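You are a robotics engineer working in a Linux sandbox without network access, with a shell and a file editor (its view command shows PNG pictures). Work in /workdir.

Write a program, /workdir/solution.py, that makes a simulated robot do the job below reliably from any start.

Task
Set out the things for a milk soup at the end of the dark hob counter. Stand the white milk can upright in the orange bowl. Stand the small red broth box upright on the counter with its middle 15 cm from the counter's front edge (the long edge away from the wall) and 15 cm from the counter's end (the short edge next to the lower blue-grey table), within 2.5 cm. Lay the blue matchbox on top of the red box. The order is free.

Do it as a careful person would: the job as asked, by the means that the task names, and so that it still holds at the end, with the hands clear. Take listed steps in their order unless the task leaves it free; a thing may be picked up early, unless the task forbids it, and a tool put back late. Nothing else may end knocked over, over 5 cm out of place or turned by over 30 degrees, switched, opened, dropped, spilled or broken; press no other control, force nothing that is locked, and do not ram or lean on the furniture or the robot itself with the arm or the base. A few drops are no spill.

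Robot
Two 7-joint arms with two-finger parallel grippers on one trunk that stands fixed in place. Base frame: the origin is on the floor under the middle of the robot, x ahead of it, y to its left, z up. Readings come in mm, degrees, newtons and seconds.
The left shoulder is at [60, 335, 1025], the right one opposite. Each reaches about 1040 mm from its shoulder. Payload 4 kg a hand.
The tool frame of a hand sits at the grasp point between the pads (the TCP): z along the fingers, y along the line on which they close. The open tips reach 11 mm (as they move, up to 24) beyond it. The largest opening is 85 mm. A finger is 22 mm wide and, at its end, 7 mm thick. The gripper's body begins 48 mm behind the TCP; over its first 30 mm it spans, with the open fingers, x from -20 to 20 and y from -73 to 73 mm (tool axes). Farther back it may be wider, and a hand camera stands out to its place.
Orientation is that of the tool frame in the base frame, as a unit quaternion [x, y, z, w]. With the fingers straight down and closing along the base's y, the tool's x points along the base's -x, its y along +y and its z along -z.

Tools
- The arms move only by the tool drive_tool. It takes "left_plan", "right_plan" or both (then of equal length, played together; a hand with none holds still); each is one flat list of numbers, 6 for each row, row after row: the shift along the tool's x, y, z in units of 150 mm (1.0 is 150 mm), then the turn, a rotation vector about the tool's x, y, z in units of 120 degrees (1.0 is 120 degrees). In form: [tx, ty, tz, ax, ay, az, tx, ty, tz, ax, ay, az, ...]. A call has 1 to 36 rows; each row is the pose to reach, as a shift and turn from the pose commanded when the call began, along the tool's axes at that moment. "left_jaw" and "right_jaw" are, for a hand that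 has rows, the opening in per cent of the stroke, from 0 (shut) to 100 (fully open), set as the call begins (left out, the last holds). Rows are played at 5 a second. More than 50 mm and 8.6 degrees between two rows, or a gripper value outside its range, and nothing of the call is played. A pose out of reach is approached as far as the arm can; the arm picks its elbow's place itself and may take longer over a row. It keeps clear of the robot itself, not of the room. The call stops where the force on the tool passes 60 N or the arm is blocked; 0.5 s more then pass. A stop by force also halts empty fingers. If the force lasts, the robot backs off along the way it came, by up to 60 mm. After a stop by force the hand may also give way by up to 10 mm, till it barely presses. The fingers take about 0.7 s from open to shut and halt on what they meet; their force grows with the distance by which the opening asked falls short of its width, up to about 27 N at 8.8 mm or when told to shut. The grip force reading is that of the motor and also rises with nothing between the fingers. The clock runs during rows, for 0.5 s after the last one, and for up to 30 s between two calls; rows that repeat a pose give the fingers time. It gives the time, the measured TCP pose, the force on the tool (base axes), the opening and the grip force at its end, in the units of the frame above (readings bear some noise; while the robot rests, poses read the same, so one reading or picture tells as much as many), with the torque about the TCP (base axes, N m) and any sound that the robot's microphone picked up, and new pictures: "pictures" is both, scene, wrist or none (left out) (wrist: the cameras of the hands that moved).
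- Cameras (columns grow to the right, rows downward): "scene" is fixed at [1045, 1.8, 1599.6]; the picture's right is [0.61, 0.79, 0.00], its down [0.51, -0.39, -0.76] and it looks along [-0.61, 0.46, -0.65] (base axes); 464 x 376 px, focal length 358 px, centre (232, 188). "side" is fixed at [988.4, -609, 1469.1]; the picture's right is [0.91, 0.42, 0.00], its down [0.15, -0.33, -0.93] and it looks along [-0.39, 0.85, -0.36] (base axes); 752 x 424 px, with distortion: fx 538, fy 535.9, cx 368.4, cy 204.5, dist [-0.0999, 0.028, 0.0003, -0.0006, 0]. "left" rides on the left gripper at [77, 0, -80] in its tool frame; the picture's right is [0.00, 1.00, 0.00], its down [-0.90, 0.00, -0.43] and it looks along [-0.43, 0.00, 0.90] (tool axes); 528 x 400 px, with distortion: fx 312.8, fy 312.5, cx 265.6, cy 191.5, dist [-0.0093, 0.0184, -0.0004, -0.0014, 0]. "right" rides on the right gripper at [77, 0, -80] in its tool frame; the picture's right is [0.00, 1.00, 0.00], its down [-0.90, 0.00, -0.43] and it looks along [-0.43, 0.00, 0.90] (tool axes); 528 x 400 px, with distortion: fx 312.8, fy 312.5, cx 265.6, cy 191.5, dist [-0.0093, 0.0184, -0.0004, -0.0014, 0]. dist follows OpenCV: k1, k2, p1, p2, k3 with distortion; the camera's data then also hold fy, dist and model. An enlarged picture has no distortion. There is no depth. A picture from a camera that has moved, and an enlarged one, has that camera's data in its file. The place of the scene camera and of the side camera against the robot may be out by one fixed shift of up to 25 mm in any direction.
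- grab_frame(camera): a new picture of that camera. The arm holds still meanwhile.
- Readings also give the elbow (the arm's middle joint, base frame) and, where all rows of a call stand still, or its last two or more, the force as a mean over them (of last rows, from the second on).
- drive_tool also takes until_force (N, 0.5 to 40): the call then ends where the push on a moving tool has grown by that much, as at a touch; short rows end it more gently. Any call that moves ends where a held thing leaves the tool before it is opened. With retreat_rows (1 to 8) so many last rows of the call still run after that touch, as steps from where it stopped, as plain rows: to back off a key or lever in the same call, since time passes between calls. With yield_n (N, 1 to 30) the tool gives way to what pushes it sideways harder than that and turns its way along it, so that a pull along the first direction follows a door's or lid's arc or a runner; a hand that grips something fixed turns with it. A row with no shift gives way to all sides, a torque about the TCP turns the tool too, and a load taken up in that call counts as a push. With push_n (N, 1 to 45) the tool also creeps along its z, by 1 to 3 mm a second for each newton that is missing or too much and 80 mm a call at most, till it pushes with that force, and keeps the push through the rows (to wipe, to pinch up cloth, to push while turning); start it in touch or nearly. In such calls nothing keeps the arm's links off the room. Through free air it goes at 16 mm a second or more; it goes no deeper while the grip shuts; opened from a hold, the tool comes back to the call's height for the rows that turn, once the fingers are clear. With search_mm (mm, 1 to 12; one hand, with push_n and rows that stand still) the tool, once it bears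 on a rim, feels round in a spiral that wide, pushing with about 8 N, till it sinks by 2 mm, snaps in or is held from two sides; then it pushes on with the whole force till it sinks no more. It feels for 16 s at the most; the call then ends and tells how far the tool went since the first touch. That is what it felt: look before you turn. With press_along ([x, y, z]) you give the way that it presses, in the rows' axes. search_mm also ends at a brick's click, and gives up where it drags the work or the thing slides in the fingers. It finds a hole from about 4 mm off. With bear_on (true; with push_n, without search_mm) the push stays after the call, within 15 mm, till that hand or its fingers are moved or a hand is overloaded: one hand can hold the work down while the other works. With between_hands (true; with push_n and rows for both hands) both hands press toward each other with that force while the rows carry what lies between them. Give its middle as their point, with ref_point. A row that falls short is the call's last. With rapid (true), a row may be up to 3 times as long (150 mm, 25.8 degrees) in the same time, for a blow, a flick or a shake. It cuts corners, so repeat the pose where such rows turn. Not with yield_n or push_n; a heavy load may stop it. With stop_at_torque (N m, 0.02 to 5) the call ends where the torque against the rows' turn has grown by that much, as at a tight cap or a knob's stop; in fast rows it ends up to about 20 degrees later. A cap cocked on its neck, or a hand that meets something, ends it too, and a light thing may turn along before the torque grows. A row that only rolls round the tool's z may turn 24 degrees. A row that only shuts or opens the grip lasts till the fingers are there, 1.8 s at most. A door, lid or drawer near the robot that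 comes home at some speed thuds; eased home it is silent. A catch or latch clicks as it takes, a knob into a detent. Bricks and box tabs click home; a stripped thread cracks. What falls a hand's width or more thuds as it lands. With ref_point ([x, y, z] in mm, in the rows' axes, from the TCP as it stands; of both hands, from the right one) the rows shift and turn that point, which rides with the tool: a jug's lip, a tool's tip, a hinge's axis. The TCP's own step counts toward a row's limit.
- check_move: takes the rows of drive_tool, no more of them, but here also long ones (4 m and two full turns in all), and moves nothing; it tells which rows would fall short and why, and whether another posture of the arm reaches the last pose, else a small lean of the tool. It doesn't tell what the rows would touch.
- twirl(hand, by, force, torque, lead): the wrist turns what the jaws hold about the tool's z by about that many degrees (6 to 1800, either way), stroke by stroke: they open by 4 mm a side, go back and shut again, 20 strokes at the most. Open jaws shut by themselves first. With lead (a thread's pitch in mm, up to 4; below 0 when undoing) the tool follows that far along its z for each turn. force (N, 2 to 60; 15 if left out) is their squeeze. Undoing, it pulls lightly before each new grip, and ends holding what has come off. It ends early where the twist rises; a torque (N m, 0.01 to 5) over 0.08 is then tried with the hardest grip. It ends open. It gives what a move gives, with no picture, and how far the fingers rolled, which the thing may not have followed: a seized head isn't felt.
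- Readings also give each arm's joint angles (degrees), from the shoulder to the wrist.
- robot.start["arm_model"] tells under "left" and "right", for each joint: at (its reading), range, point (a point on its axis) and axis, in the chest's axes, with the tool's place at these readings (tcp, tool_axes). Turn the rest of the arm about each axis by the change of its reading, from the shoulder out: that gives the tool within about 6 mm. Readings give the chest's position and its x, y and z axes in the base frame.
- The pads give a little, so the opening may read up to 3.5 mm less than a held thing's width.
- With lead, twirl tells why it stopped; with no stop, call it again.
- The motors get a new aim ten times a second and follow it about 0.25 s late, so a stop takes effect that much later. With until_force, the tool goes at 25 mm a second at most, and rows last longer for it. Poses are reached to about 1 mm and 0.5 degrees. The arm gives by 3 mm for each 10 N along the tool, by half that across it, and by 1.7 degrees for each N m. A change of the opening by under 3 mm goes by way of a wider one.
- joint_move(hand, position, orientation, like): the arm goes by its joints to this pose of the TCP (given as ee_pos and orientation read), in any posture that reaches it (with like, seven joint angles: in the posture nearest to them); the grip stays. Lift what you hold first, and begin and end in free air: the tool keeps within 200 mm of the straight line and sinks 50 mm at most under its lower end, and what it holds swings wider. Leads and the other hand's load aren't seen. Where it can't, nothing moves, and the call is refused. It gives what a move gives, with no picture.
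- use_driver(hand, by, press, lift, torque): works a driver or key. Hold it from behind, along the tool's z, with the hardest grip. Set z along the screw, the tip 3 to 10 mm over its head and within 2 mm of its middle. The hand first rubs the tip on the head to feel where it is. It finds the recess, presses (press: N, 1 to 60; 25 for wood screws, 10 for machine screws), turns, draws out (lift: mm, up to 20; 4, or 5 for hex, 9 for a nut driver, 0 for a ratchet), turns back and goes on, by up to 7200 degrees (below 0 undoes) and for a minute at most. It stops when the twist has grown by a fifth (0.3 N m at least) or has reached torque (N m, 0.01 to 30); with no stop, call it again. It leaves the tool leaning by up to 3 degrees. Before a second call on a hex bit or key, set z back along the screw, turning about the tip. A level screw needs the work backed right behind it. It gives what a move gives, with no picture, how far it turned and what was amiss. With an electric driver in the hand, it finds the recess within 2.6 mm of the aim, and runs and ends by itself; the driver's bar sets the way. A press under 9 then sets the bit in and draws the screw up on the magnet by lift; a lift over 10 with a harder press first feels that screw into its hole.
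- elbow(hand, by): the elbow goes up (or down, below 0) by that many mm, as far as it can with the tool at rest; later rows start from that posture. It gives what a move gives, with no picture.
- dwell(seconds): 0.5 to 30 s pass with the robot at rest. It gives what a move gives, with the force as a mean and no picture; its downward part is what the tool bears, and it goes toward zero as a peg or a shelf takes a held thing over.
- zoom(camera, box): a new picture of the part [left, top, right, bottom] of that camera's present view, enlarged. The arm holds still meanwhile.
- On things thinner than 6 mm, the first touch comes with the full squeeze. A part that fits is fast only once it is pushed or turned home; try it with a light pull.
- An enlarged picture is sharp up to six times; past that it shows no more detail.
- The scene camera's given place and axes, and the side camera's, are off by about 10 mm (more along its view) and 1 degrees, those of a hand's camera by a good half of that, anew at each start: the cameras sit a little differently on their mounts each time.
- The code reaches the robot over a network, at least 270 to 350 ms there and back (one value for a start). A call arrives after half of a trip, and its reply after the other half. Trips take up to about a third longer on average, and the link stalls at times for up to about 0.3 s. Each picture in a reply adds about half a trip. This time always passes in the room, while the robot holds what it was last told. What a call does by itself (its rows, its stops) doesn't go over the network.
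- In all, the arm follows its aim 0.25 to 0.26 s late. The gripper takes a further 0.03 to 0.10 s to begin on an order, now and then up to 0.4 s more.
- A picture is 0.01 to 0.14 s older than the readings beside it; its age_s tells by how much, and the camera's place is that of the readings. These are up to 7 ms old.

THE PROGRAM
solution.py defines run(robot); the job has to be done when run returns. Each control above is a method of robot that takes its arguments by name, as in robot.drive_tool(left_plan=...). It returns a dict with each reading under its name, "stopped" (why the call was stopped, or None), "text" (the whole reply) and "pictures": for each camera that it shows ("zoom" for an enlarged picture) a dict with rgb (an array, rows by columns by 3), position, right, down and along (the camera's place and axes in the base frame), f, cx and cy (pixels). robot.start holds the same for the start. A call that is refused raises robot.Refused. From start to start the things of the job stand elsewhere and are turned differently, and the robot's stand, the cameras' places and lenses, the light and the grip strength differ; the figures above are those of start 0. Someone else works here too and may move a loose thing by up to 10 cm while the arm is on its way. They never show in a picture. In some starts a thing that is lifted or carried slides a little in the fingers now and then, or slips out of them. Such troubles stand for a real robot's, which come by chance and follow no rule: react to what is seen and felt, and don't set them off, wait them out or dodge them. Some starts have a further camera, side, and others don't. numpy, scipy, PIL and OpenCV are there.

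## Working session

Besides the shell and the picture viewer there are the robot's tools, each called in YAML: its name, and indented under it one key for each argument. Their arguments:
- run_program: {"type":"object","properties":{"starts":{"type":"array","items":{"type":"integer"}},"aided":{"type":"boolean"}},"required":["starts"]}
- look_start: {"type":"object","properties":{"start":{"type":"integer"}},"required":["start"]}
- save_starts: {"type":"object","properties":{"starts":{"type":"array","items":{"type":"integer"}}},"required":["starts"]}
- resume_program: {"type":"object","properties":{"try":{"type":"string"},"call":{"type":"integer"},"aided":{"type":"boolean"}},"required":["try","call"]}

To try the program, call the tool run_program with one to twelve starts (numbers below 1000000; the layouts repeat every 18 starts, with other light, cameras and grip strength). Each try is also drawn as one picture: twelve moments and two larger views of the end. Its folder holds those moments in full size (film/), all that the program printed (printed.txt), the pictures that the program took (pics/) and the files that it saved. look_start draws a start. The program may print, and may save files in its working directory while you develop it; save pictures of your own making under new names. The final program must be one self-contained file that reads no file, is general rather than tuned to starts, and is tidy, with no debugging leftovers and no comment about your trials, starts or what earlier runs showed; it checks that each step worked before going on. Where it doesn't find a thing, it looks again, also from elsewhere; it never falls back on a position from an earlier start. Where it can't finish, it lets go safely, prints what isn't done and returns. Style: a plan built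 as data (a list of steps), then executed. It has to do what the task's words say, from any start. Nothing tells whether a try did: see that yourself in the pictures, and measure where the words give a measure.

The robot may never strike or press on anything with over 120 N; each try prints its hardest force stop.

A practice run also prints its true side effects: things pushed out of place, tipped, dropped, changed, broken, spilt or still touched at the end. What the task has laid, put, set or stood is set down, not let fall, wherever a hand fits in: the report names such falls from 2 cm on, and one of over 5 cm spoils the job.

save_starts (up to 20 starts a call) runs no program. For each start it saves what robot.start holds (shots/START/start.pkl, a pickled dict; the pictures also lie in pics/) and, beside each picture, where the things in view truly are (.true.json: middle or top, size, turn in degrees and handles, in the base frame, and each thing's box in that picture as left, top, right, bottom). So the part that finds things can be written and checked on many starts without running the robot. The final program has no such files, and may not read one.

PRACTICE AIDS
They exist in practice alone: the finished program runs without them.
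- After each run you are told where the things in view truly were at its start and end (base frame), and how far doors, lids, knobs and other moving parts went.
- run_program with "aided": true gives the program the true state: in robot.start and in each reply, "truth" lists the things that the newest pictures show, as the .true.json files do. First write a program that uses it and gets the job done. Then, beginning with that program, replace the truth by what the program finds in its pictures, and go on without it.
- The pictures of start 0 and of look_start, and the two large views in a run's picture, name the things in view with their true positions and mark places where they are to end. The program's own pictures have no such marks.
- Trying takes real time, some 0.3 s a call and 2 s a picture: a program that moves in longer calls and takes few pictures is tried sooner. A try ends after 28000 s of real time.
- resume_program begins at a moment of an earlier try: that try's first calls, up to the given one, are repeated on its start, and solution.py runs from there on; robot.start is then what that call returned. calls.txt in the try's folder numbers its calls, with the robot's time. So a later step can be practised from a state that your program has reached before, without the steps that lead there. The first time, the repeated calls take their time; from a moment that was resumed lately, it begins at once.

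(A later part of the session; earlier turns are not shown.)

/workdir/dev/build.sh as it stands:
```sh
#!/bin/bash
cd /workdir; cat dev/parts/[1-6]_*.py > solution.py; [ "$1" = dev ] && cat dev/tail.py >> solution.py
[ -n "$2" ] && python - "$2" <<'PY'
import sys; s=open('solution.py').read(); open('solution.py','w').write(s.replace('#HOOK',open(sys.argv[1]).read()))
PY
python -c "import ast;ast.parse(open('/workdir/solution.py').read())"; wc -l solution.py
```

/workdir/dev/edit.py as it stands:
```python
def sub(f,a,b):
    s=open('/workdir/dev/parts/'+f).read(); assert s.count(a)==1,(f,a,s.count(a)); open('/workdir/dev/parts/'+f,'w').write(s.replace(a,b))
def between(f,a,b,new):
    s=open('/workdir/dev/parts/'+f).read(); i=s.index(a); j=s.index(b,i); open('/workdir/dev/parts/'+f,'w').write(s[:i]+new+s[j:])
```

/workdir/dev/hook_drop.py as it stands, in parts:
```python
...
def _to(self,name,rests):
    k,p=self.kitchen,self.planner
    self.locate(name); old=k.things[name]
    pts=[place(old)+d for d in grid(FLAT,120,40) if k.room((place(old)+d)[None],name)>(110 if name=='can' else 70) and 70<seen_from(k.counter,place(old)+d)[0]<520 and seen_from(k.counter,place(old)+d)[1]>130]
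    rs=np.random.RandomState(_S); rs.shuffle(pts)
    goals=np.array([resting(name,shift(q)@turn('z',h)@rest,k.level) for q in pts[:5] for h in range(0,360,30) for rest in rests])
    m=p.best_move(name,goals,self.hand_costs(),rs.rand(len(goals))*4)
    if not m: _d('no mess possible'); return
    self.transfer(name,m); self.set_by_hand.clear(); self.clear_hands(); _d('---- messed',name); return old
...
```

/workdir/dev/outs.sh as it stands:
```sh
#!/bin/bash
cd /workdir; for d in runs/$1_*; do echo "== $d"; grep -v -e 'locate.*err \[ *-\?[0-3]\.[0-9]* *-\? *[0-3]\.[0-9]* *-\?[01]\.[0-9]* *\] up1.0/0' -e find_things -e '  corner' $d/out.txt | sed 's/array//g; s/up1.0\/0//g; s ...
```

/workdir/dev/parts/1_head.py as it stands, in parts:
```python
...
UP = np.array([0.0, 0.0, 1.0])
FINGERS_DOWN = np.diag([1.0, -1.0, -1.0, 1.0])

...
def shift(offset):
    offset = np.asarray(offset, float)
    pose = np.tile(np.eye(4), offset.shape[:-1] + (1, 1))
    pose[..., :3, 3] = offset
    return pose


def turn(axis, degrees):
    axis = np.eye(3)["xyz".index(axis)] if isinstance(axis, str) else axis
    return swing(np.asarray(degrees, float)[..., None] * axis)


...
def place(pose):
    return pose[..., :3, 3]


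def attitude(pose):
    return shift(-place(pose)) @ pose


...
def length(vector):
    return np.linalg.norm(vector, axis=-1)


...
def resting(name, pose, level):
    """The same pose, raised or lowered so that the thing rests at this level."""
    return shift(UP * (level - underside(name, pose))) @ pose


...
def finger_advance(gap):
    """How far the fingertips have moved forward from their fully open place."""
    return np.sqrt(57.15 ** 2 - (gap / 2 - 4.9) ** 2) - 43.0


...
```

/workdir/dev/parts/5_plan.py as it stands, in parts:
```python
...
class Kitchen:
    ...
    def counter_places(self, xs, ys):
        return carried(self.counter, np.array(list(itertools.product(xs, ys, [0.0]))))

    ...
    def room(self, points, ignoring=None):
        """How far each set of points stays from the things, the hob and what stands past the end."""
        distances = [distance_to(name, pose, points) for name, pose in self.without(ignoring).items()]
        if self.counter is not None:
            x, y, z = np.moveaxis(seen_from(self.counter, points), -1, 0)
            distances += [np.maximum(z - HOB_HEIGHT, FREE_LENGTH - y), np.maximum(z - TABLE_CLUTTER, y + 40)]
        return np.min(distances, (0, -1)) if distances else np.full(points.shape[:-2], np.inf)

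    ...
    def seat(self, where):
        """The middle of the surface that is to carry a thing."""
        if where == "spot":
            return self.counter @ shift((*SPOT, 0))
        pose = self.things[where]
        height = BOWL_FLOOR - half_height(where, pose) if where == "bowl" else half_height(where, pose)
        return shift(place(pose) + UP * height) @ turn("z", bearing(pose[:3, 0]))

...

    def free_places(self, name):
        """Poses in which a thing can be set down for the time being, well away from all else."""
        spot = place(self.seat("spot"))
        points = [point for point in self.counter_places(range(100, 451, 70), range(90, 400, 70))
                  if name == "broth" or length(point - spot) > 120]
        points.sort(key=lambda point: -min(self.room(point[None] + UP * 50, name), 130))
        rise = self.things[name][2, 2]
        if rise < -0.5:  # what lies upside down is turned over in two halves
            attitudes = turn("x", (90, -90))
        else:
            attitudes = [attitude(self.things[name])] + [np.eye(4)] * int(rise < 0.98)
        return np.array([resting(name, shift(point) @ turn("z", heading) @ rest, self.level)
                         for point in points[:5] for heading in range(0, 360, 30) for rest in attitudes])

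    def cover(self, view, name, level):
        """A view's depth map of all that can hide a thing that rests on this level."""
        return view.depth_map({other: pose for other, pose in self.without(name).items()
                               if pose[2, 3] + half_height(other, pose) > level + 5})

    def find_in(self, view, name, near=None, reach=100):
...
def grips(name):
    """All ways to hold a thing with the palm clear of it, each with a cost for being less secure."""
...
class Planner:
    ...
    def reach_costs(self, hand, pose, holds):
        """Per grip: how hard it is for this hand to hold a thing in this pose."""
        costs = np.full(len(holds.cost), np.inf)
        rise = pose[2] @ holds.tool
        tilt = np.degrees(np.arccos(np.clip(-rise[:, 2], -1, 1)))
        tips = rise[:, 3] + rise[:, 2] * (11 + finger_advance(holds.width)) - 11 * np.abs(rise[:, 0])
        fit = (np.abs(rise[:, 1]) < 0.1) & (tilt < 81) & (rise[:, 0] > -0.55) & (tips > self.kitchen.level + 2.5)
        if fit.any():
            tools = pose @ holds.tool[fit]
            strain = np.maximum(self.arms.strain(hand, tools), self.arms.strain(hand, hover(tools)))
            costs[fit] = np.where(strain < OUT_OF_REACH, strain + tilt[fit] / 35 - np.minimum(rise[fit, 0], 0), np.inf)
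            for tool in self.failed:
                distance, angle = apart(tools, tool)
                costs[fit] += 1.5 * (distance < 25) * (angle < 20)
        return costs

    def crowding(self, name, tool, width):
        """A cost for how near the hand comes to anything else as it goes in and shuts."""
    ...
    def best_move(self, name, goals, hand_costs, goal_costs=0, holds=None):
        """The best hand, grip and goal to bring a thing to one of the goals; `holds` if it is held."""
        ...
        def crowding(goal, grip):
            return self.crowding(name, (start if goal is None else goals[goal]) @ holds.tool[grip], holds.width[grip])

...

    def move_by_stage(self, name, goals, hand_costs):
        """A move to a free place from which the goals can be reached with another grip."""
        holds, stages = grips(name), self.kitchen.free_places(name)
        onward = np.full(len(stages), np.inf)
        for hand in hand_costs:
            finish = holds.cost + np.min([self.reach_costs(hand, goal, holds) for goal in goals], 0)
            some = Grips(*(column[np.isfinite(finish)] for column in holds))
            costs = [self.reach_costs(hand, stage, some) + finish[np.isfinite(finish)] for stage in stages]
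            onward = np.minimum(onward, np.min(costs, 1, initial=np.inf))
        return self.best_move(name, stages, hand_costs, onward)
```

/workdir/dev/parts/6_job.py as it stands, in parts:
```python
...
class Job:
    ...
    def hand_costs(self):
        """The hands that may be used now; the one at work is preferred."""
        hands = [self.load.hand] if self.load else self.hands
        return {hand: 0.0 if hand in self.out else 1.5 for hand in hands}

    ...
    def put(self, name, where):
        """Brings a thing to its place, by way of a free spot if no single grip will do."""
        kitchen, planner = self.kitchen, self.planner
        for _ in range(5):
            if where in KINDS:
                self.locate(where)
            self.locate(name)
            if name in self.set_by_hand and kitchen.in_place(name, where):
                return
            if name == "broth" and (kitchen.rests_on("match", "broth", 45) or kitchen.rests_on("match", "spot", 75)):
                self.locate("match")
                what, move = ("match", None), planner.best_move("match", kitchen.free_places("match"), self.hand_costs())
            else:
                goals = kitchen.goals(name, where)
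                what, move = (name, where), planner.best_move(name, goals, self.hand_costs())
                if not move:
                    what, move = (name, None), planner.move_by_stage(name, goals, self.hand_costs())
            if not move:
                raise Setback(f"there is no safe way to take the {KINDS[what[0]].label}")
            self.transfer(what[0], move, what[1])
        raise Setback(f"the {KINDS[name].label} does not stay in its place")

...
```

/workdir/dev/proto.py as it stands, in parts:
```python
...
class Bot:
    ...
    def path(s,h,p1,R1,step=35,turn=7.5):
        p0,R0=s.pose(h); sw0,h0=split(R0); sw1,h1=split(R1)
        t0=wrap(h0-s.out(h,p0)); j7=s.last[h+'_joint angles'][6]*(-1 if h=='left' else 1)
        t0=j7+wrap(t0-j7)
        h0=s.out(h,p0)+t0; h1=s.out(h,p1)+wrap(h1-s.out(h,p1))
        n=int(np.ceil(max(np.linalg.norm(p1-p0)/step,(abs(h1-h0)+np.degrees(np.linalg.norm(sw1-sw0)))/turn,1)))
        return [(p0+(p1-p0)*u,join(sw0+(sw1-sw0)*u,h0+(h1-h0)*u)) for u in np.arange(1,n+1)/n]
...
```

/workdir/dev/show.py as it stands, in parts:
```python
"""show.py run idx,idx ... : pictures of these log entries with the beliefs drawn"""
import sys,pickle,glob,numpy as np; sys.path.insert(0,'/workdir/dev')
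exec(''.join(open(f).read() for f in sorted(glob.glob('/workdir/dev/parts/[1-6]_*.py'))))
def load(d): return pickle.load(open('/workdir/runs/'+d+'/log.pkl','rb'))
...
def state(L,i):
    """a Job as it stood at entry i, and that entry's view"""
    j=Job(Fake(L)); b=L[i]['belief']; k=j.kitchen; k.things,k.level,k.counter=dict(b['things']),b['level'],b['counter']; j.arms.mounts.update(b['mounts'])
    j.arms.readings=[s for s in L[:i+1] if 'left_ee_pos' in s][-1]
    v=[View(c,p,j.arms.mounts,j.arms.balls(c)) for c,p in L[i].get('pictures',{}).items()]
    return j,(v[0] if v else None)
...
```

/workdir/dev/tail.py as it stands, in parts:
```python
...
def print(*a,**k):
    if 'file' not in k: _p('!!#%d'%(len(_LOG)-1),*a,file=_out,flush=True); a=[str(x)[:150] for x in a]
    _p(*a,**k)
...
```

```bash
cd /workdir/dev; cat > /tmp/e1.py <<'EOF'
import sys; sys.path.insert(0,'/workdir/dev')
from edit import *
sub('5_plan.py','''        rise = self.things[name][2, 2]
        if rise < -0.5:  # what lies upside down is turned over in two halves
            attitudes = turn("x", (90, -90))
        else:
            attitudes = [attitude(self.things[name])] + [np.eye(4)] * int(rise < 0.98)
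''','''        attitudes, rise = [attitude(self.things[name])], self.things[name][2, 2]
        if rise < -0.5:  # what lies upside down is turned over in two halves
            attitudes += list(turn("x", (90, -90)))
        elif rise < 0.98:
            attitudes.append(np.eye(4))
''')
between('5_plan.py','    def move_by_stage(','        for hand in hand_costs:\n            finish','''    def move_by_stage(self, name, goals, hand_costs, dead_end_cost):
        """A move to a free place, if possible one from which the goals can be reached with another grip."""
        holds, stages = grips(name), self.kitchen.free_places(name)
        onward = np.full(len(stages), dead_end_cost)
''')
sub('6_job.py','''planner.move_by_stage(name, goals, self.hand_costs())''','''planner.move_by_stage(name, goals, self.hand_costs(), np.inf if name in self.set_by_hand else 60.0)''')
EOF
python /tmp/e1.py
cat > /tmp/t1.py <<'EOF'
import sys,time; sys.path.insert(0,'/workdir/dev')
from show import *
np.set_printoptions(precision=1,suppress=True,linewidth=200)
def chain(d,i,name,where):
    L=load(d); j,v=state(L,i); k=j.kitchen; p=j.planner; j.out=[]
    print(d,name,place(k.things[name]),k.things[name][2,:3],{n:place(q) for n,q in k.things.items()})
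    for it in range(5):
        goals=k.goals(name,where); t=time.time()
        m=p.best_move(name,goals,j.hand_costs()); final=m is not None
        if not m: m=p.move_by_stage(name,goals,j.hand_costs(),np.inf if it else 60.)
        if not m: print('  none'); return
        P=k.things[name]@m.tool; Q=m.goal@m.tool; ti=lambda T:np.degrees(np.arctan2(T[2,0],-T[2,2]))
        print('  ',m.hand,m.width,'tilt %.0f>%.0f'%(ti(P),ti(Q)),place(m.goal),m.goal[2,:3],'final' if final else 'stage','%.1fs'%(time.time()-t))
        k.things[name]=m.goal
        if final: return
if __name__=='__main__':
    chain('012_start17007',179,'match','broth')
    for d in ('012_start13001','012_start14002','012_start15006','012_start12005'):
        import re
        s=open('/workdir/runs/'+d+'/out.txt').read()
        for i in sorted(set(int(x) for x in re.findall(r'#(\d+) t\d+ best_move can None',s)))[:2]: chain(d,i,'can','bowl')
EOF
python /tmp/t1.py
```

```text
012_start17007 match [496. -95. 908.] [ 0.  0. -1.] {'bowl': array([621.7, -79. , 931. ]), 'broth': array([ 478.5, -149.5,  925. ]), 'match': array([496., -95., 908.]), 'agar': array([849.4,  49.7, 950. ]), 'can': array([622.4, -78.5, 954. ])}
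   right 55 tilt 20>20 [499.5  71.5 908. ] [ 0.  0. -1.] stage 1.6s
   left 55 tilt -30>60 [499.5  71.5 918. ] [ 0. -1.  0.] stage 0.5s
   left 16 tilt -0>-0 [429.5   1.5 918. ] [ 0. -1.  0.] stage 1.1s
   right 16 tilt -0>-0 [429.5  71.5 918. ] [ 0. -1.  0.] stage 1.0s
   right 16 tilt -0>-0 [429.5  71.5 918. ] [ 0. -1.  0.] stage 1.0s
012_start14002 can [948.5 163.  936.9] [-1.  0.  0.] {'bowl': array([527.3,  49.1, 930.9]), 'broth': array([552.4, 128.2, 924.9]), 'match': array([467.2, 151.8, 907.9]), 'agar': array([751. , 149.3, 949.9]), 'can': array([948.5, 163. , 936.9])}
  none
012_start14002 can [947.  165.2 936.9] [-1.  0.  0.] {'bowl': array([528.1,  49.1, 930.9]), 'broth': array([552.4, 128.2, 924.9]), 'match': array([467.2, 151.8, 907.9]), 'agar': array([751. , 149.3, 949.9]), 'can': array([947. , 165.2, 936.9])}
  none
012_start12005 can [ 821.1 -121.4  936.9] [-1.  0.  0.] {'bowl': array([608.2, -44.1, 930.9]), 'broth': array([560.5,  72.3, 924.9]), 'match': array([391.9,  45.3, 907.9]), 'agar': array([837.4,  49.7, 949.9]), 'can': array([ 821.1, -121.4,  936.9])}
   right 74 tilt 30>30 [ 642.5 -208.5  936.9] [-1.  0.  0.] stage 0.6s
   right 74 tilt 0>0 [ 642.5 -208.5  936.9] [-1.  0.  0.] stage 0.8s
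   right 74 tilt 7>7 [ 642.5 -208.5  936.9] [-1.  0.  0.] stage 0.8s
   right 74 tilt -15>75 [608.2 -44.1 953.9] [0. 0. 1.] final 0.2s
012_start12005 can [ 642.5 -208.5  936.9] [-1.  0.  0.] {'bowl': array([608.7, -45.8, 930.9]), 'broth': array([560.5,  72.3, 924.9]), 'match': array([391.9,  45.3, 907.9]), 'agar': array([837.4,  49.7, 949.9]), 'can': array([ 642.5, -208.5,  936.9])}
   right 74 tilt 0>0 [ 642.5 -208.5  936.9] [-1.  0.  0.] stage 0.9s
   right 74 tilt 7>7 [ 642.5 -208.5  936.9] [-1.  0.  0.] stage 0.8s
   right 74 tilt -15>75 [608.7 -45.8 953.9] [0. 0. 1.] final 0.2s
```

```bash
cd /workdir/dev; cat > /tmp/e2.py <<'EOF'
import sys; sys.path.insert(0,'/workdir/dev')
from edit import *
between('5_plan.py','    def free_places(','    def cover(','''    def free_places(self, name):
        """Poses in which a thing can be set down for the time being, well away from all else.

        They come in groups by attitude, from upright to the way the thing lies now.
        """
        spot, now = place(self.seat("spot")), attitude(self.things[name])
        points = [point for point in self.counter_places(range(100, 451, 70), range(90, 400, 70))
                  if name == "broth" or length(point - spot) > 120]
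        points.sort(key=lambda point: -min(self.room(point[None] + UP * 50, name), 130))
        groups = [[np.eye(4)]]
        if now[2, 2] < -0.5:  # what lies upside down is turned over in two halves
            groups.append(turn("x", (90, -90)))
        if now[2, 2] < 0.98:
            groups.append([now])
        return [np.array([resting(name, shift(point) @ turn("z", heading) @ rest, self.level)
                          for point in points[:5] for heading in range(0, 360, 30) for rest in group])
                for group in groups]

''')
s=open('/workdir/dev/parts/5_plan.py').read()
s=s[:s.index('    def move_by_stage(')]+'''    def onward_costs(self, name, stages, goals, hands):
        """Per stage: how hard it is to bring a thing from there to one of the goals in one move."""
        holds, onward = grips(name), np.full(len(stages), np.inf)
        for hand in hands:
            starts, ends = (np.array([self.reach_costs(hand, pose, holds) for pose in poses])
                            for poses in (stages, goals))
            totals = starts + ends.min(0) + holds.cost
            for grip in np.argsort(totals.min(0))[:600]:
                if (totals[:, grip] < onward).any():
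                    tool = goals[ends[:, grip].argmin()] @ holds.tool[grip]
                    onward = np.minimum(onward, totals[:, grip] + self.crowding(name, tool, holds.width[grip]))
        return onward

    def move_by_stage(self, name, goals, hand_costs):
        """A move to a free place from which a new grip leads on toward the goals."""
        for stages in self.kitchen.free_places(name):
            move = self.best_move(name, stages, hand_costs, self.onward_costs(name, stages, goals, hand_costs))
            if move:
                return move
            goals = stages
        return None
'''
open('/workdir/dev/parts/5_plan.py','w').write(s)
sub('5_plan.py','''        tips = rise[:, 3] + rise[:, 2] * (11 + finger_advance(holds.width)) - 11 * np.abs(rise[:, 0])
        fit = (np.abs(rise[:, 1]) < 0.1) & (tilt < 81) & (rise[:, 0] > -0.55) & (tips > self.kitchen.level + 2.5)
''','''        tips = rise[:, 2] * (11 + finger_advance(holds.width)) - 11 * np.abs(rise[:, 0])
        lowest = rise[:, 3] + np.minimum(tips, (rise[:, :3] @ HAND_CORNERS.T).min(1))
        fit = (np.abs(rise[:, 1]) < 0.1) & (tilt < 81) & (rise[:, 0] > -0.55) & (lowest > self.kitchen.level + 2.5)
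''')
sub('1_head.py','''FINGERS_DOWN = ''','''HAND_CORNERS = np.array([[-46, 0, -82], [-66, 0, -92], [108, 0, -70]])  # nearest the counter when the hand leans
FINGERS_DOWN = ''')
sub('6_job.py','''planner.move_by_stage(name, goals, self.hand_costs(), np.inf if name in self.set_by_hand else 60.0)''','''planner.move_by_stage(name, goals, self.hand_costs())''')
sub('6_job.py','''kitchen.free_places("match"), self''','''kitchen.free_places("match")[-1], self''')
EOF
python /tmp/e2.py; sed -i 's/,np.inf if it else 60.//' /tmp/t1.py; python /tmp/t1.py
```

```text
012_start17007 match [496. -95. 908.] [ 0.  0. -1.] {'bowl': array([621.7, -79. , 931. ]), 'broth': array([ 478.5, -149.5,  925. ]), 'match': array([496., -95., 908.]), 'agar': array([849.4,  49.7, 950. ]), 'can': array([622.4, -78.5, 954. ])}
   right 55 tilt 20>20 [429.5   1.5 908. ] [ 0.  0. -1.] stage 4.7s
   right 55 tilt -30>60 [429.5  71.5 918. ] [0. 1. 0.] stage 2.6s
   left 16 tilt 0>0 [499.5  71.5 918. ] [0. 1. 0.] stage 2.8s
   left 16 tilt 0>0 [499.5  71.5 918. ] [0. 1. 0.] stage 2.8s
   left 16 tilt 0>0 [499.5  71.5 918. ] [0. 1. 0.] stage 2.8s
012_start14002 can [948.5 163.  936.9] [-1.  0.  0.] {'bowl': array([527.3,  49.1, 930.9]), 'broth': array([552.4, 128.2, 924.9]), 'match': array([467.2, 151.8, 907.9]), 'agar': array([751. , 149.3, 949.9]), 'can': array([948.5, 163. , 936.9])}
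  none
012_start14002 can [947.  165.2 936.9] [-1.  0.  0.] {'bowl': array([528.1,  49.1, 930.9]), 'broth': array([552.4, 128.2, 924.9]), 'match': array([467.2, 151.8, 907.9]), 'agar': array([751. , 149.3, 949.9]), 'can': array([947. , 165.2, 936.9])}
  none
012_start12005 can [ 821.1 -121.4  936.9] [-1.  0.  0.] {'bowl': array([608.2, -44.1, 930.9]), 'broth': array([560.5,  72.3, 924.9]), 'match': array([391.9,  45.3, 907.9]), 'agar': array([837.4,  49.7, 949.9]), 'can': array([ 821.1, -121.4,  936.9])}
   right 74 tilt 30>30 [ 642.5 -208.5  936.9] [-1.  0.  0.] stage 1.7s
   right 74 tilt -15>75 [ 782.5 -208.5  949.9] [0. 0. 1.] stage 1.3s
   right 74 tilt 30>30 [608.2 -44.1 953.9] [0. 0. 1.] final 0.1s
012_start12005 can [ 642.5 -208.5  936.9] [-1.  0.  0.] {'bowl': array([608.7, -45.8, 930.9]), 'broth': array([560.5,  72.3, 924.9]), 'match': array([391.9,  45.3, 907.9]), 'agar': array([837.4,  49.7, 949.9]), 'can': array([ 642.5, -208.5,  936.9])}
   right 74 tilt -15>75 [ 782.5 -208.5  949.9] [0. 0. 1.] stage 1.2s
   right 74 tilt 30>30 [608.7 -45.8 953.9] [0. 0. 1.] final 0.1s
```

```bash
cd /workdir/dev; cat > /tmp/t2.py <<'EOF'
import sys,time; sys.path.insert(0,'/workdir/dev')
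from show import *
np.set_printoptions(precision=1,suppress=True,linewidth=200)
L=load('012_start17007'); j,v=state(L,179); k=j.kitchen; p=j.planner; j.out=[]
name='match'; goals=k.goals(name,'broth'); hc=j.hand_costs()
for it in range(2):
    m=p.move_by_stage(name,goals,hc); k.things[name]=m.goal
G=k.free_places(name)
o=p.onward_costs(name,G[0],goals,hc); print(o.reshape(5,-1))
print(p.best_move(name,G[0],hc), p.best_move(name,G[0],hc,o))
print(p.onward_costs(name,G[1],G[0],hc).reshape(5,-1))
h=grips(name)
for hand in hc:
  s=p.reach_costs(hand,k.things[name],h); e=np.array([p.reach_costs(hand,g,h) for g in G[0]])
  for g in np.nonzero(np.isfinite(s+e.min(0)))[0]:
    P=k.things[name]@h.tool[g]; Q=G[0][e[:,g].argmin()]@h.tool[g]
    print(hand,g,h.width[g],place(h.tool[g]),s[g],e[:,g].min(),p.crowding(name,P,h.width[g]),p.crowding(name,Q,h.width[g]))
EOF
python /tmp/t2.py | head -60
```

```text
[[11.5 11.8 14.  13.4 13.7 13.2 11.5 11.8 14.  13.4 13.7 13.2]
 [ 7.7  7.6  7.6  7.7  7.9  7.8  7.7  7.6  7.6  7.7  7.9  7.8]
 [13.  12.9 13.9 14.8 14.8 14.1 13.  12.9 13.9 14.8 14.8 14.1]
 [ 7.7  7.6  7.6  7.7  7.8  7.9  7.7  7.6  7.6  7.7  7.8  7.9]
 [ 8.2  8.1  8.1  8.2  8.4  8.3  8.2  8.1  8.1  8.2  8.4  8.3]]
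None None
[[ inf 11.2 12.  13.1  inf  inf  inf  inf  inf  inf  inf  inf]
 [12.3  inf  inf 26.6 12.6  inf  inf  inf  inf  inf  inf 13.2]
 [ inf 11.2 11.1 11.2  inf  inf  inf  inf  inf  inf  inf  inf]
 [12.2  inf  inf  inf 12.5 22.5  inf  inf  inf  inf  inf 14.9]
 [11.7  inf  inf  inf 11.8 18.8  inf  inf  inf  inf  inf 16.7]]
left 8099 55 [ 0.   8.5 15.3] 2.047295471977606 1.7877566115893488 inf inf
left 8100 55 [ 0.   9.8 16. ] 2.0415119967217996 1.7866128540983337 inf inf
left 8101 55 [ 0.  11.1 16.8] 2.0357977561117666 1.7788114169513105 inf inf
left 8102 55 [ 0.  12.4 17.5] 2.03015242353228 1.7732724062713712 inf inf
left 9752 55 [ 0.  10.5 18.2] 2.5137644473669125 1.4657152174191113 inf inf
left 9753 55 [ 0.  11.2 19.5] 2.5002332960255154 1.4654517967775493 inf inf
left 9841 55 [ 0.  16.2 18.1] 3.0532042804574426 0.9487599834865279 inf 0.0
```

```bash
cd /workdir/dev; cat > /tmp/e3.py <<'EOF'
import sys; sys.path.insert(0,'/workdir/dev')
from edit import *
between('5_plan.py','    def onward_costs(','    def move_by_stage(','''    def onward_costs(self, name, stages, goals, hand):
        """Per stage: how hard it is for this hand to bring a thing from there to one of the goals."""
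        holds = grips(name)
        ends = np.array([self.reach_costs(hand, goal, holds) for goal in goals]) + holds.cost

        @lru_cache(None)
        def finish(grip):
            return min(ends[goal, grip] + self.crowding(name, goals[goal] @ holds.tool[grip], holds.width[grip])
                       for goal in ends[:, grip].argsort()[:3])

        def onward(stage):
            starts = self.reach_costs(hand, stage, holds)
            for grip in (starts + ends.min(0)).argsort()[:30]:
                if np.isfinite(starts[grip]) and np.isfinite(finish(grip)):
                    cost = starts[grip] + finish(grip) + self.crowding(name, stage @ holds.tool[grip], holds.width[grip])
                    if np.isfinite(cost):
                        return cost
            return np.inf

        return [onward(stage) for stage in stages]

''')
sub('5_plan.py','''            move = self.best_move(name, stages, hand_costs, self.onward_costs(name, stages, goals, hand_costs))
''','''            onward = np.min([self.onward_costs(name, stages, goals, hand) for hand in hand_costs], 0)
            move = self.best_move(name, stages, hand_costs, onward)
''')
EOF
python /tmp/e3.py;  python /tmp/t1.py
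```

```text
012_start17007 match [496. -95. 908.] [ 0.  0. -1.] {'bowl': array([621.7, -79. , 931. ]), 'broth': array([ 478.5, -149.5,  925. ]), 'match': array([496., -95., 908.]), 'agar': array([849.4,  49.7, 950. ]), 'can': array([622.4, -78.5, 954. ])}
   right 55 tilt 20>20 [499.5  71.5 908. ] [ 0.  0. -1.] stage 7.4s
   left 55 tilt 60>-30 [429.5   1.5 918. ] [ 0. -1.  0.] stage 3.5s
   left 55 tilt 60>-30 [ 478.5 -149.5  958. ] [0. 0. 1.] final 0.4s
012_start14002 can [948.5 163.  936.9] [-1.  0.  0.] {'bowl': array([527.3,  49.1, 930.9]), 'broth': array([552.4, 128.2, 924.9]), 'match': array([467.2, 151.8, 907.9]), 'agar': array([751. , 149.3, 949.9]), 'can': array([948.5, 163. , 936.9])}
  none
012_start14002 can [947.  165.2 936.9] [-1.  0.  0.] {'bowl': array([528.1,  49.1, 930.9]), 'broth': array([552.4, 128.2, 924.9]), 'match': array([467.2, 151.8, 907.9]), 'agar': array([751. , 149.3, 949.9]), 'can': array([947. , 165.2, 936.9])}
  none
012_start12005 can [ 821.1 -121.4  936.9] [-1.  0.  0.] {'bowl': array([608.2, -44.1, 930.9]), 'broth': array([560.5,  72.3, 924.9]), 'match': array([391.9,  45.3, 907.9]), 'agar': array([837.4,  49.7, 949.9]), 'can': array([ 821.1, -121.4,  936.9])}
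   right 74 tilt 30>30 [ 642.5 -208.5  936.9] [-1.  0.  0.] stage 2.6s
   right 74 tilt -15>75 [ 782.5 -208.5  949.9] [0. 0. 1.] stage 1.7s
   right 74 tilt 30>30 [608.2 -44.1 953.9] [0. 0. 1.] final 0.1s
012_start12005 can [ 642.5 -208.5  936.9] [-1.  0.  0.] {'bowl': array([608.7, -45.8, 930.9]), 'broth': array([560.5,  72.3, 924.9]), 'match': array([391.9,  45.3, 907.9]), 'agar': array([837.4,  49.7, 949.9]), 'can': array([ 642.5, -208.5,  936.9])}
   right 74 tilt -15>75 [ 782.5 -208.5  949.9] [0. 0. 1.] stage 1.7s
   right 74 tilt 30>30 [608.7 -45.8 953.9] [0. 0. 1.] final 0.0s
```

```bash
cd /workdir/dev; python - <<'EOF'
s=open('hook_drop.py').read()
a=s.index("    pts=[place(old)+d"); b=s.index("    rs=np.random")
s=s[:a]+"    pts=[q for q in k.counter_places(range(120,480,40),range(120,400,40)) if length((q-place(old))[:2])<200]; pts.sort(key=lambda q:-min(k.room((q+UP*30)[None],name),110)+length(q-place(old))/10); pts=pts[:8]\n"+s[b:]
open('hook_drop.py','w').write(s)
EOF
./build.sh dev dev/hook_drop.py
```

```text
1475 solution.py
```

run_program:
  starts: [17007,11003,11008,12010,17002,17013,18004,18011]
  aided: true

```text
start 17007: the program ran to its end; ended at 647 s after 212 calls; force stops 0; side effects: none; picture: runs/013_start17007/film.png
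truly, at the start (base frame, mm): evaporated milk can middle [848.0, -253.0, 950.0], turned 119.0 degrees; melamine bowl middle [624.0, -77.0, 931.0], turned -106.0 degrees; broth cube box middle [687.0, 62.0, 925.0], turned -180.0 degrees; hob counter end top top [620.0, -70.0, 900.0], turned -180.0 degrees; safety match box middle [513.0, 57.0, 908.0], turned 28.0 degrees
truly, at the end (base frame, mm): evaporated milk can middle [625.0, -75.0, 954.0], turned 177.0 degrees; melamine bowl middle [625.0, -76.0, 931.0], turned -106.0 degrees; broth cube box middle [482.0, -149.0, 925.0], turned 150.0 degrees; hob counter end top top [620.0, -70.0, 900.0], turned -180.0 degrees; safety match box middle [481.0, -150.0, 958.0], turned -31.0 degrees; far hob left knob middle [570.0, 588.0, 917.0], turned to 0.0 degrees (shut 0.0, open 160.0); far hob right knob middle [570.0, 492.0, 917.0], turned to 0.0 degrees (shut 0.0, open 160.0); utensil caddy middle [430.0, -670.0, 790.0], turned -180.0 degrees
truly, parts that move: far hob right knob turns from 0 (shut) to 160 (open) degrees: 0 at the start, 0 to 0 on the way, 0 at the end; far hob left knob turns from 0 (shut) to 160 (open) degrees: 0 at the start, 0 to 0 on the way, 0 at the end
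Setback in put can bowl: the white milk can has moved
Setback in put match broth: dropped on purpose
Done: the can stands in the bowl, the broth box on its spot and the matchbox lies on top.

start 11003: the program ran to its end; ended at 416 s after 133 calls; force stops 0; side effects: none; picture: runs/013_start11003/film.png
truly, at the start (base frame, mm): evaporated milk can middle [916.0, -47.0, 950.0], turned 112.0 degrees; melamine bowl middle [547.0, 46.0, 931.0], turned 102.0 degrees; broth cube box middle [678.0, 165.0, 925.0], turned -180.0 degrees; hob counter end top top [670.0, -20.0, 900.0], turned -180.0 degrees; safety match box middle [480.0, 165.0, 908.0], turned -180.0 degrees; far hob right knob middle [620.0, 542.0, 917.0], turned to 0.0 degrees (shut 0.0, open 160.0)
truly, at the end (base frame, mm): evaporated milk can middle [548.0, 45.0, 954.0], turned 127.0 degrees; melamine bowl middle [547.0, 46.0, 931.0], turned 102.0 degrees; broth cube box middle [531.0, -98.0, 925.0], turned 135.0 degrees; hob counter end top top [670.0, -20.0, 900.0], turned -180.0 degrees; safety match box middle [531.0, -99.0, 958.0], turned 135.0 degrees; far hob right knob middle [620.0, 542.0, 917.0], turned to 0.0 degrees (shut 0.0, open 160.0); far hob left knob middle [620.0, 638.0, 917.0], turned to 0.0 degrees (shut 0.0, open 160.0); utensil caddy middle [480.0, -620.0, 790.0], turned -180.0 degrees
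truly, parts that move: far hob right knob turns from 0 (shut) to 160 (open) degrees: 0 at the start, 0 to 0 on the way, 0 at the end; far hob left knob turns from 0 (shut) to 160 (open) degrees: 0 at the start, 0 to 0 on the way, 0 at the end
Done: the can stands in the bowl, the broth box on its spot and the matchbox lies on top.

start 11008: the program ran to its end; ended at 609 s after 199 calls; force stops 0; side effects: none; picture: runs/013_start11008/film.png
truly, at the start (base frame, mm): evaporated milk can middle [947.0, -110.0, 950.0], turned -100.0 degrees; melamine bowl middle [738.0, -88.0, 931.0], turned -6.0 degrees; broth cube box middle [749.0, 141.0, 925.0], turned 180.0 degrees; hob counter end top top [670.0, 30.0, 900.0], turned 180.0 degrees; safety match box middle [559.0, 159.0, 908.0], turned 142.0 degrees
truly, at the end (base frame, mm): evaporated milk can middle [738.0, -85.0, 954.0], turned -85.0 degrees; melamine bowl middle [738.0, -87.0, 931.0], turned -6.0 degrees; broth cube box middle [534.0, -50.0, 925.0], turned 135.0 degrees; hob counter end top top [670.0, 30.0, 900.0], turned 180.0 degrees; safety match box middle [535.0, -48.0, 958.0], turned 135.0 degrees; far hob right knob middle [620.0, 591.0, 917.0], turned to 0.0 degrees (shut 0.0, open 160.0); far hob left knob middle [620.0, 688.0, 917.0], turned to 0.0 degrees (shut 0.0, open 160.0); utensil caddy middle [480.0, -570.0, 790.0], turned 180.0 degrees
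truly, parts that move: far hob right knob turns from 0 (shut) to 160 (open) degrees: 0 at the start, 0 to 0 on the way, 0 at the end; far hob left knob turns from 0 (shut) to 160 (open) degrees: 0 at the start, 0 to 0 on the way, 0 at the end
Setback in put can bowl: the white milk can has moved
Done: the can stands in the bowl, the broth box on its spot and the matchbox lies on top.

start 12010: the program ran to its end; ended at 534 s after 166 calls; force stops 0; side effects: none; picture: runs/013_start12010/film.png
truly, at the start (base frame, mm): evaporated milk can middle [860.0, 89.0, 950.0], turned 43.0 degrees; melamine bowl middle [673.0, 23.0, 931.0], turned -44.0 degrees; broth cube box middle [541.0, 214.0, 925.0], turned 180.0 degrees; hob counter end top top [620.0, 30.0, 900.0], turned 180.0 degrees; safety match box middle [430.0, 235.0, 908.0], turned 180.0 degrees; far hob right knob middle [570.0, 591.0, 917.0], turned to 0.0 degrees (shut 0.0, open 160.0)
truly, at the end (base frame, mm): evaporated milk can middle [674.0, 23.0, 954.0], turned 87.0 degrees; melamine bowl middle [673.0, 22.0, 931.0], turned -44.0 degrees; broth cube box middle [483.0, -49.0, 925.0], turned 135.0 degrees; hob counter end top top [620.0, 30.0, 900.0], turned 180.0 degrees; safety match box middle [483.0, -49.0, 958.0], turned 135.0 degrees; utensil caddy middle [430.0, -570.0, 790.0], turned 180.0 degrees; mesh food cover middle [740.0, -630.0, 868.0], turned 180.0 degrees
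truly, parts that move: far hob right knob turns from 0 (shut) to 160 (open) degrees: 0 at the start, 0 to 0 on the way, 0 at the end; far hob left knob turns from 0 (shut) to 160 (open) degrees: 0 at the start, 0 to 0 on the way, 0 at the end
Done: the can stands in the bowl, the broth box on its spot and the matchbox lies on top.

start 17002: the program ran to its end; ended at 481 s after 159 calls; force stops 0; side effects: none; picture: runs/013_start17002/film.png
truly, at the start (base frame, mm): evaporated milk can middle [947.0, -110.0, 950.0], turned -100.0 degrees; melamine bowl middle [738.0, -88.0, 931.0], turned -6.0 degrees; broth cube box middle [749.0, 141.0, 925.0], turned 180.0 degrees; hob counter end top top [670.0, 30.0, 900.0], turned 180.0 degrees; safety match box middle [559.0, 159.0, 908.0], turned 142.0 degrees
truly, at the end (base frame, mm): evaporated milk can middle [740.0, -88.0, 954.0], turned -130.0 degrees; melamine bowl middle [739.0, -88.0, 931.0], turned -6.0 degrees; broth cube box middle [530.0, -50.0, 925.0], turned -120.0 degrees; hob counter end top top [670.0, 30.0, 900.0], turned 180.0 degrees; safety match box middle [529.0, -49.0, 958.0], turned 65.0 degrees; utensil caddy middle [480.0, -570.0, 790.0], turned 180.0 degrees
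truly, parts that move: far hob right knob turns from 0 (shut) to 160 (open) degrees: 0 at the start, 0 to 0 on the way, 0 at the end
Setback in put broth spot: the red broth box has moved
Setback in put match broth: dropped on purpose
Done: the can stands in the bowl, the broth box on its spot and the matchbox lies on top.

start 17013: the program ran to its end; ended at 492 s after 162 calls; force stops 0; side effects: none; picture: runs/013_start17013/film.png
truly, at the start (base frame, mm): evaporated milk can middle [928.0, -210.0, 950.0], turned -100.0 degrees; melamine bowl middle [705.0, -219.0, 931.0], turned 43.0 degrees; broth cube box middle [684.0, 31.0, 925.0], turned 180.0 degrees; hob counter end top top [620.0, -70.0, 900.0], turned 180.0 degrees; safety match box middle [516.0, 60.0, 908.0], turned 126.0 degrees
truly, at the end (base frame, mm): evaporated milk can middle [704.0, -219.0, 954.0], turned -145.0 degrees; melamine bowl middle [705.0, -219.0, 931.0], turned 43.0 degrees; broth cube box middle [483.0, -149.0, 925.0], turned -105.0 degrees; hob counter end top top [620.0, -70.0, 900.0], turned 180.0 degrees; safety match box middle [482.0, -148.0, 958.0], turned 74.0 degrees; far hob left knob middle [570.0, 588.0, 917.0], turned to 0.0 degrees (shut 0.0, open 160.0); far hob right knob middle [570.0, 491.0, 917.0], turned to 0.0 degrees (shut 0.0, open 160.0); utensil caddy middle [430.0, -670.0, 790.0], turned 180.0 degrees
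truly, parts that move: far hob right knob turns from 0 (shut) to 160 (open) degrees: 0 at the start, 0 to 0 on the way, 0 at the end; far hob left knob turns from 0 (shut) to 160 (open) degrees: 0 at the start, 0 to 0 on the way, 0 at the end
Setback in put match broth: dropped on purpose
Done: the can stands in the bowl, the broth box on its spot and the matchbox lies on top.

start 18004: the program ran to its end; ended at 457 s after 147 calls; force stops 0; side effects: none; picture: runs/013_start18004/film.png
truly, at the start (base frame, mm): evaporated milk can middle [860.0, 89.0, 950.0], turned 43.0 degrees; melamine bowl middle [673.0, 23.0, 931.0], turned -44.0 degrees; broth cube box middle [541.0, 214.0, 925.0], turned -180.0 degrees; hob counter end top top [620.0, 30.0, 900.0], turned -180.0 degrees; safety match box middle [430.0, 235.0, 908.0], turned -180.0 degrees
truly, at the end (base frame, mm): evaporated milk can middle [671.0, 23.0, 954.0], turned 72.0 degrees; melamine bowl middle [673.0, 23.0, 931.0], turned -45.0 degrees; broth cube box middle [483.0, -49.0, 925.0], turned -150.0 degrees; hob counter end top top [620.0, 30.0, 900.0], turned -180.0 degrees; safety match box middle [483.0, -50.0, 958.0], turned 29.0 degrees; far hob right knob middle [570.0, 592.0, 917.0], turned to 0.0 degrees (shut 0.0, open 160.0); far hob left knob middle [570.0, 688.0, 917.0], turned to 0.0 degrees (shut 0.0, open 160.0); utensil caddy middle [430.0, -570.0, 790.0], turned -180.0 degrees; mesh food cover middle [740.0, -630.0, 868.0], turned -180.0 degrees
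truly, parts that move: far hob right knob turns from 0 (shut) to 160 (open) degrees: 0 at the start, 0 to 0 on the way, 0 at the end; far hob left knob turns from 0 (shut) to 160 (open) degrees: 0 at the start, 0 to 0 on the way, 0 at the end
Setback in put broth spot: dropped on purpose
Done: the can stands in the bowl, the broth box on its spot and the matchbox lies on top.

start 18011: the program ran to its end; ended at 585 s after 194 calls; force stops 0; side effects: none; picture: runs/013_start18011/film.png
truly, at the start (base frame, mm): evaporated milk can middle [861.0, -127.0, 950.0], turned -3.0 degrees; melamine bowl middle [652.0, -178.0, 931.0], turned -66.0 degrees; broth cube box middle [548.0, 28.0, 925.0], turned 180.0 degrees; hob counter end top top [620.0, -70.0, 900.0], turned 180.0 degrees; safety match box middle [397.0, 8.0, 908.0], turned 159.0 degrees
truly, at the end (base frame, mm): evaporated milk can middle [653.0, -178.0, 954.0], turned -19.0 degrees; melamine bowl middle [652.0, -178.0, 931.0], turned -66.0 degrees; broth cube box middle [483.0, -149.0, 925.0], turned 135.0 degrees; hob counter end top top [620.0, -70.0, 900.0], turned 180.0 degrees; safety match box middle [483.0, -150.0, 958.0], turned -46.0 degrees; far hob left knob middle [570.0, 588.0, 917.0], turned to 0.0 degrees (shut 0.0, open 160.0); far hob right knob middle [570.0, 491.0, 917.0], turned to 0.0 degrees (shut 0.0, open 160.0); utensil caddy middle [430.0, -670.0, 790.0], turned 180.0 degrees
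truly, parts that move: far hob right knob turns from 0 (shut) to 160 (open) degrees: 0 at the start, 0 to 0 on the way, 0 at the end; far hob left knob turns from 0 (shut) to 160 (open) degrees: 0 at the start, 0 to 0 on the way, 0 at the end
Setback in put broth spot: dropped on purpose
Setback in put match broth: the right hand was stopped: stopped in row 13 (right hand): the held thing left the tool; the commanded pose is now the me
Done: the can stands in the bowl, the broth box on its spot and the matchbox lies on top.
```

```bash
cd /workdir; dev/outs.sh 013 | grep -v -e ' sag' -e 'locate' -e calibrate -e feel_counter | cut -c1-170
```

```text
== runs/013_start11003
#47 t166 find_corner (3, 'corner err [ 0.5  2.5 -2.3] 0.0') 
#54 t202 best_move match None 
no mess possible
#56 t207 best_move match None 
no mess possible
#60 t216 best_move can right w74 tilt 60>60 off [-2.6  0.  25.5] strain 0.4 0.1 crowd 0.0 0.0 
#73 t250 lower 0.3 
#81 t268 best_move broth left w30 tilt 10>10 off [-3.9  0.  22.2] strain 0.0 0.0 crowd 0.9 0.0 
#93 t309 lower 0.5 
#102 t334 best_move match right w55 tilt 10>10 off [-0.  -3.9 22.2] strain 0.1 0.0 crowd 0.0 2.4 
#115 t368 lower -0.9 
!!#133 Done: the can stands in the bowl, the broth box on its spot and the matchbox lies on top.
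peak MB 251 cpu 80
== runs/013_start11008
#45 t152 find_corner (3, 'corner err [ 3.5  0.5 -2.8] 0.0') 
#52 t188 best_move match right w55 tilt 60>-30 off [ 0.   8.5 15.3] strain 0.0 0.4 crowd 0.0 0.0 
#62 t217 lower -0.6 
---- messed match
#67 t234 best_move match None 
no mess possible
#71 t243 best_move can right w74 tilt 60>60 off [-2.2 -1.3 25.5] strain 1.4 0.0 crowd 0.0 0.0 
!!#74 Setback in put can bowl: the white milk can has moved
#76 t258 recover  
#83 t281 best_move can right w74 tilt 75>75 off [-2.9  0.  32.8] strain 4.7 0.0 crowd 0.0 0.0 
#96 t314 lower -0.5 
#104 t332 best_move broth left w30 tilt 20>20 off [-1.5  0.   4.2] strain 0.0 0.0 crowd 0.0 0.0 
#116 t372 lower -0.4 
#125 t395 best_move match left w55 tilt -20>70 off [-0.  -8.2 12.6] strain 7.3 1.2 crowd 2.7 8.3 
#139 t436 best_move match left w55 tilt 26>70 off [-0.  -8.2 12.6] strain 0.2 1.2 crowd 0.0 8.1 
#144 t450 lower 3.7 
#150 t465 best_move match None 
#150 t465 best_move match None 
#150 t465 best_move match left w55 tilt 60>-30 off [  0.   12.4 -17.5] strain 1.1 0.2 crowd 4.7 0.0 
#160 t502 lower -0.4 
#167 t524 best_move match left w55 tilt -30>60 off [ 0.  12.4 17.5] strain 0.2 1.1 crowd 0.0 4.7 
#181 t563 lower 0.6 
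!!#199 Done: the can stands in the bowl, the broth box on its spot and the matchbox lies on top.
peak MB 259 cpu 98
== runs/013_start12010
#49 t176 find_corner (3, 'corner err [ 2.5  0.5 -0.2] 0.0') 
#55 t206 best_move can left w74 tilt 38>-18 off [-1.8  0.  26.4] strain 3.0 5.0 crowd 0.0 0.0 
#65 t240 lower 0.9 
---- messed can
#75 t269 best_move can None 
#75 t269 best_move can None 
#75 t269 best_move can left w74 tilt 15>15 off [ -2.9   0.  -19.2] strain 0.3 0.0 crowd 0.9 0.0 
#86 t309 lower -0.1 
#95 t336 best_move can right w74 tilt -30>60 off [-2.6  0.  25.5] strain 2.3 0.1 crowd 0.0 0.0 
#108 t375 lower 1.2 
#116 t394 best_move broth left w30 tilt -0>-0 off [ 0. -0. 18.] strain 0.0 0.0 crowd 1.7 0.0 
#127 t430 lower 0.5 
#136 t456 best_move match right w55 tilt 20>20 off [-0.  -7.7 21.1] strain 0.1 0.0 crowd 0.0 4.3 
#149 t489 lower -0.0 
!!#166 Done: the can stands in the bowl, the broth box on its spot and the matchbox lies on top.
peak MB 257 cpu 92
== runs/013_start17002
#49 t161 find_corner (3, 'corner err [0.5 0.5 1.4] 0.0') 
#59 t206 best_move can right w74 tilt 60>60 off [-2.2 -1.3 25.5] strain 1.3 0.0 crowd 0.0 0.0 
#72 t240 lower 0.2 
#80 t257 best_move broth left w30 tilt 20>20 off [-1.5  0.   4.2] strain 0.0 0.0 crowd 0.0 0.0 
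!!#84 Setback in put broth spot: the red broth box has moved
#86 t283 recover  
#90 t293 best_move broth right w30 tilt 40>40 off [ 9.6  0.  11.5] strain 0.1 0.1 crowd 0.0 0.0 
#100 t323 lower -0.3 
#108 t343 best_move match left w55 tilt 10>10 off [-0.  -3.9 22.2] strain 0.3 0.0 crowd 0.0 2.4 
---- dropped match 22
!!#122 Setback in put match broth: dropped on purpose
#124 t393 recover  
#128 t402 best_move match right w36 tilt -0>-0 off [ 0. -0. 24.] strain 0.1 0.0 crowd 2.2 1.8 
#142 t438 lower 1.3 
!!#159 Done: the can stands in the bowl, the broth box on its spot and the matchbox lies on top.
peak MB 253 cpu 86
== runs/013_start17007
#46 t153 find_corner (3, 'corner err [ 2.5  1.5 -1.2] 0.0') 
#55 t193 best_move can right w74 tilt 38>38 off [-1.8  0.5 26.4] strain 0.0 0.1 crowd 0.0 0.0 
!!#60 Setback in put can bowl: the white milk can has moved
#62 t213 recover  
#69 t235 best_move can right w74 tilt 45>45 off [-2.1  0.  22.1] strain 0.0 0.1 crowd 0.0 0.0 
#82 t266 lower 6.1 
#90 t285 best_move broth right w30 tilt 30>30 off [-11.3   0.   19.5] strain 0.1 0.2 crowd 0.2 0.0 
#100 t314 lower 7.8 
#110 t342 best_move match right w36 tilt -0>-0 off [ 0. -0. 24.] strain 0.0 0.1 crowd 0.0 1.8 
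---- dropped match 22
!!#123 Setback in put match broth: dropped on purpose
#125 t388 recover  
#129 t397 best_move match None 
#129 t397 best_move match None 
#129 t397 best_move match None 
#129 t397 best_move match right w55 tilt 0>0 off [ -0.  -9. -15.] strain 0.0 0.1 crowd 4.1 0.0 
#140 t437 lower 2.2 
#147 t459 best_move match None 
#147 t459 best_move match None 
#147 t459 best_move match None 
#147 t459 best_move match left w36 tilt 0>0 off [  0.    0.  -19.5] strain 0.1 0.1 crowd 0.0 0.0 
#157 t491 lower 3.5 
#163 t505 best_move match None 
#163 t505 best_move match None 
#163 t505 best_move match left w55 tilt 60>-30 off [ -0.   -8.5 -15.3] strain 0.3 0.1 crowd 0.0 0.0 
#173 t540 lower -0.6 
#179 t557 best_move match left w55 tilt -30>60 off [ -0.  -12.4  17.5] strain 0.3 0.5 crowd 0.0 4.9 
#195 t603 lower 5.4 
!!#212 Done: the can stands in the bowl, the broth box on its spot and the matchbox lies on top.
peak MB 260 cpu 112
== runs/013_start17013
#57 t190 find_corner (6, 'corner err [2.5 1.5 0.3] 0.0') 
#66 t231 best_move can right w74 tilt 52>52 off [-2.1 -1.2 25.8] strain 0.4 0.1 crowd 0.0 0.0 
#79 t263 lower 0.5 
#87 t281 best_move broth right w30 tilt 30>30 off [-3.   0.   5.2] strain 0.1 0.2 crowd 0.0 0.0 
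#97 t309 lower 0.9 
#106 t337 best_move match right w36 tilt -0>-0 off [-0.  0. 24.] strain 0.3 0.1 crowd 0.0 1.8 
---- dropped match 22
!!#119 Setback in put match broth: dropped on purpose
#121 t384 recover  
#125 t393 best_move match right w55 tilt -0>-0 off [-0. -0. 21.] strain 0.1 0.1 crowd 2.1 2.1 
#139 t429 best_move match right w55 tilt 35>-0 off [-0. -0. 21.] strain 1.3 0.1 crowd 0.0 2.1 
#144 t443 lower -0.0 
!!#162 Done: the can stands in the bowl, the broth box on its spot and the matchbox lies on top.
peak MB 255 cpu 91
== runs/013_start18004
#50 t182 find_corner (3, 'corner err [2.5 0.5 0.1] 0.0') 
#58 t214 best_move can left w74 tilt 45>45 off [-1.8  1.1 22.1] strain 0.0 0.1 crowd 0.0 0.0 
#71 t245 lower 0.4 
#81 t274 best_move broth left w30 tilt -0>-0 off [ 0. -0. 18.] strain 0.0 0.0 crowd 1.3 0.0 
---- dropped broth 60
!!#93 Setback in put broth spot: dropped on purpose
#95 t319 recover  
#97 t324 best_move broth right w30 tilt 0>-0 off [ 0. -0.  3.] strain 0.2 0.0 crowd 0.0 0.0 
#107 t352 lower 1.8 
#115 t372 best_move match left w55 tilt -0>-0 off [-0. -9. 21.] strain 0.8 0.0 crowd 0.0 2.1 
#130 t417 lower -1.1 
!!#147 Done: the can stands in the bowl, the broth box on its spot and the matchbox lies on top.
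peak MB 251 cpu 78
== runs/013_start18011
#50 t172 find_corner (3, 'corner err [2.5 1.5 0.7] 0.0') 
#58 t205 best_move can right w74 tilt 45>45 off [-2.1  0.  22.1] strain 0.0 0.1 crowd 0.0 0.0 
#72 t244 lower 1.1 
#80 t263 best_move broth right w30 tilt 10>10 off [0.8 0.  4.4] strain 0.1 0.0 crowd 0.0 0.0 
---- dropped broth 60
!!#91 Setback in put broth spot: dropped on purpose
#93 t300 recover  
#95 t305 best_move broth left w30 tilt 10>10 off [0.8 0.  4.4] strain 0.2 0.0 crowd 0.0 0.0 
#105 t333 lower 1.0 
#113 t351 best_move match right w36 tilt -0>-0 off [-0.  0. 24.] strain 0.2 0.2 crowd 0.0 1.8 
!!#123 Setback in put match broth: the right hand was stopped: stopped in row 13 (right hand): the held thing left the tool; the commanded pose is now the measured one
#125 t388 recover  
#129 t398 best_move match None 
#129 t398 best_move match None 
#129 t398 best_move match left w55 tilt -30>60 off [  0.   10.5 -18.2] strain 0.3 0.8 crowd 0.0 0.0 
#139 t431 lower -0.5 
#145 t448 best_move match None 
#145 t448 best_move match left w55 tilt -30>60 off [ 0.   8.5 15.3] strain 0.1 0.4 crowd 0.0 0.0 
#155 t478 lower -1.1 
#161 t494 best_move match right w36 tilt -0>-0 off [ 0. -0. 24.] strain 0.3 0.2 crowd 0.0 1.8 
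#176 t538 lower 0.1 
!!#194 Done: the can stands in the bowl, the broth box on its spot and the matchbox lies on top.
peak MB 254 cpu 95
```

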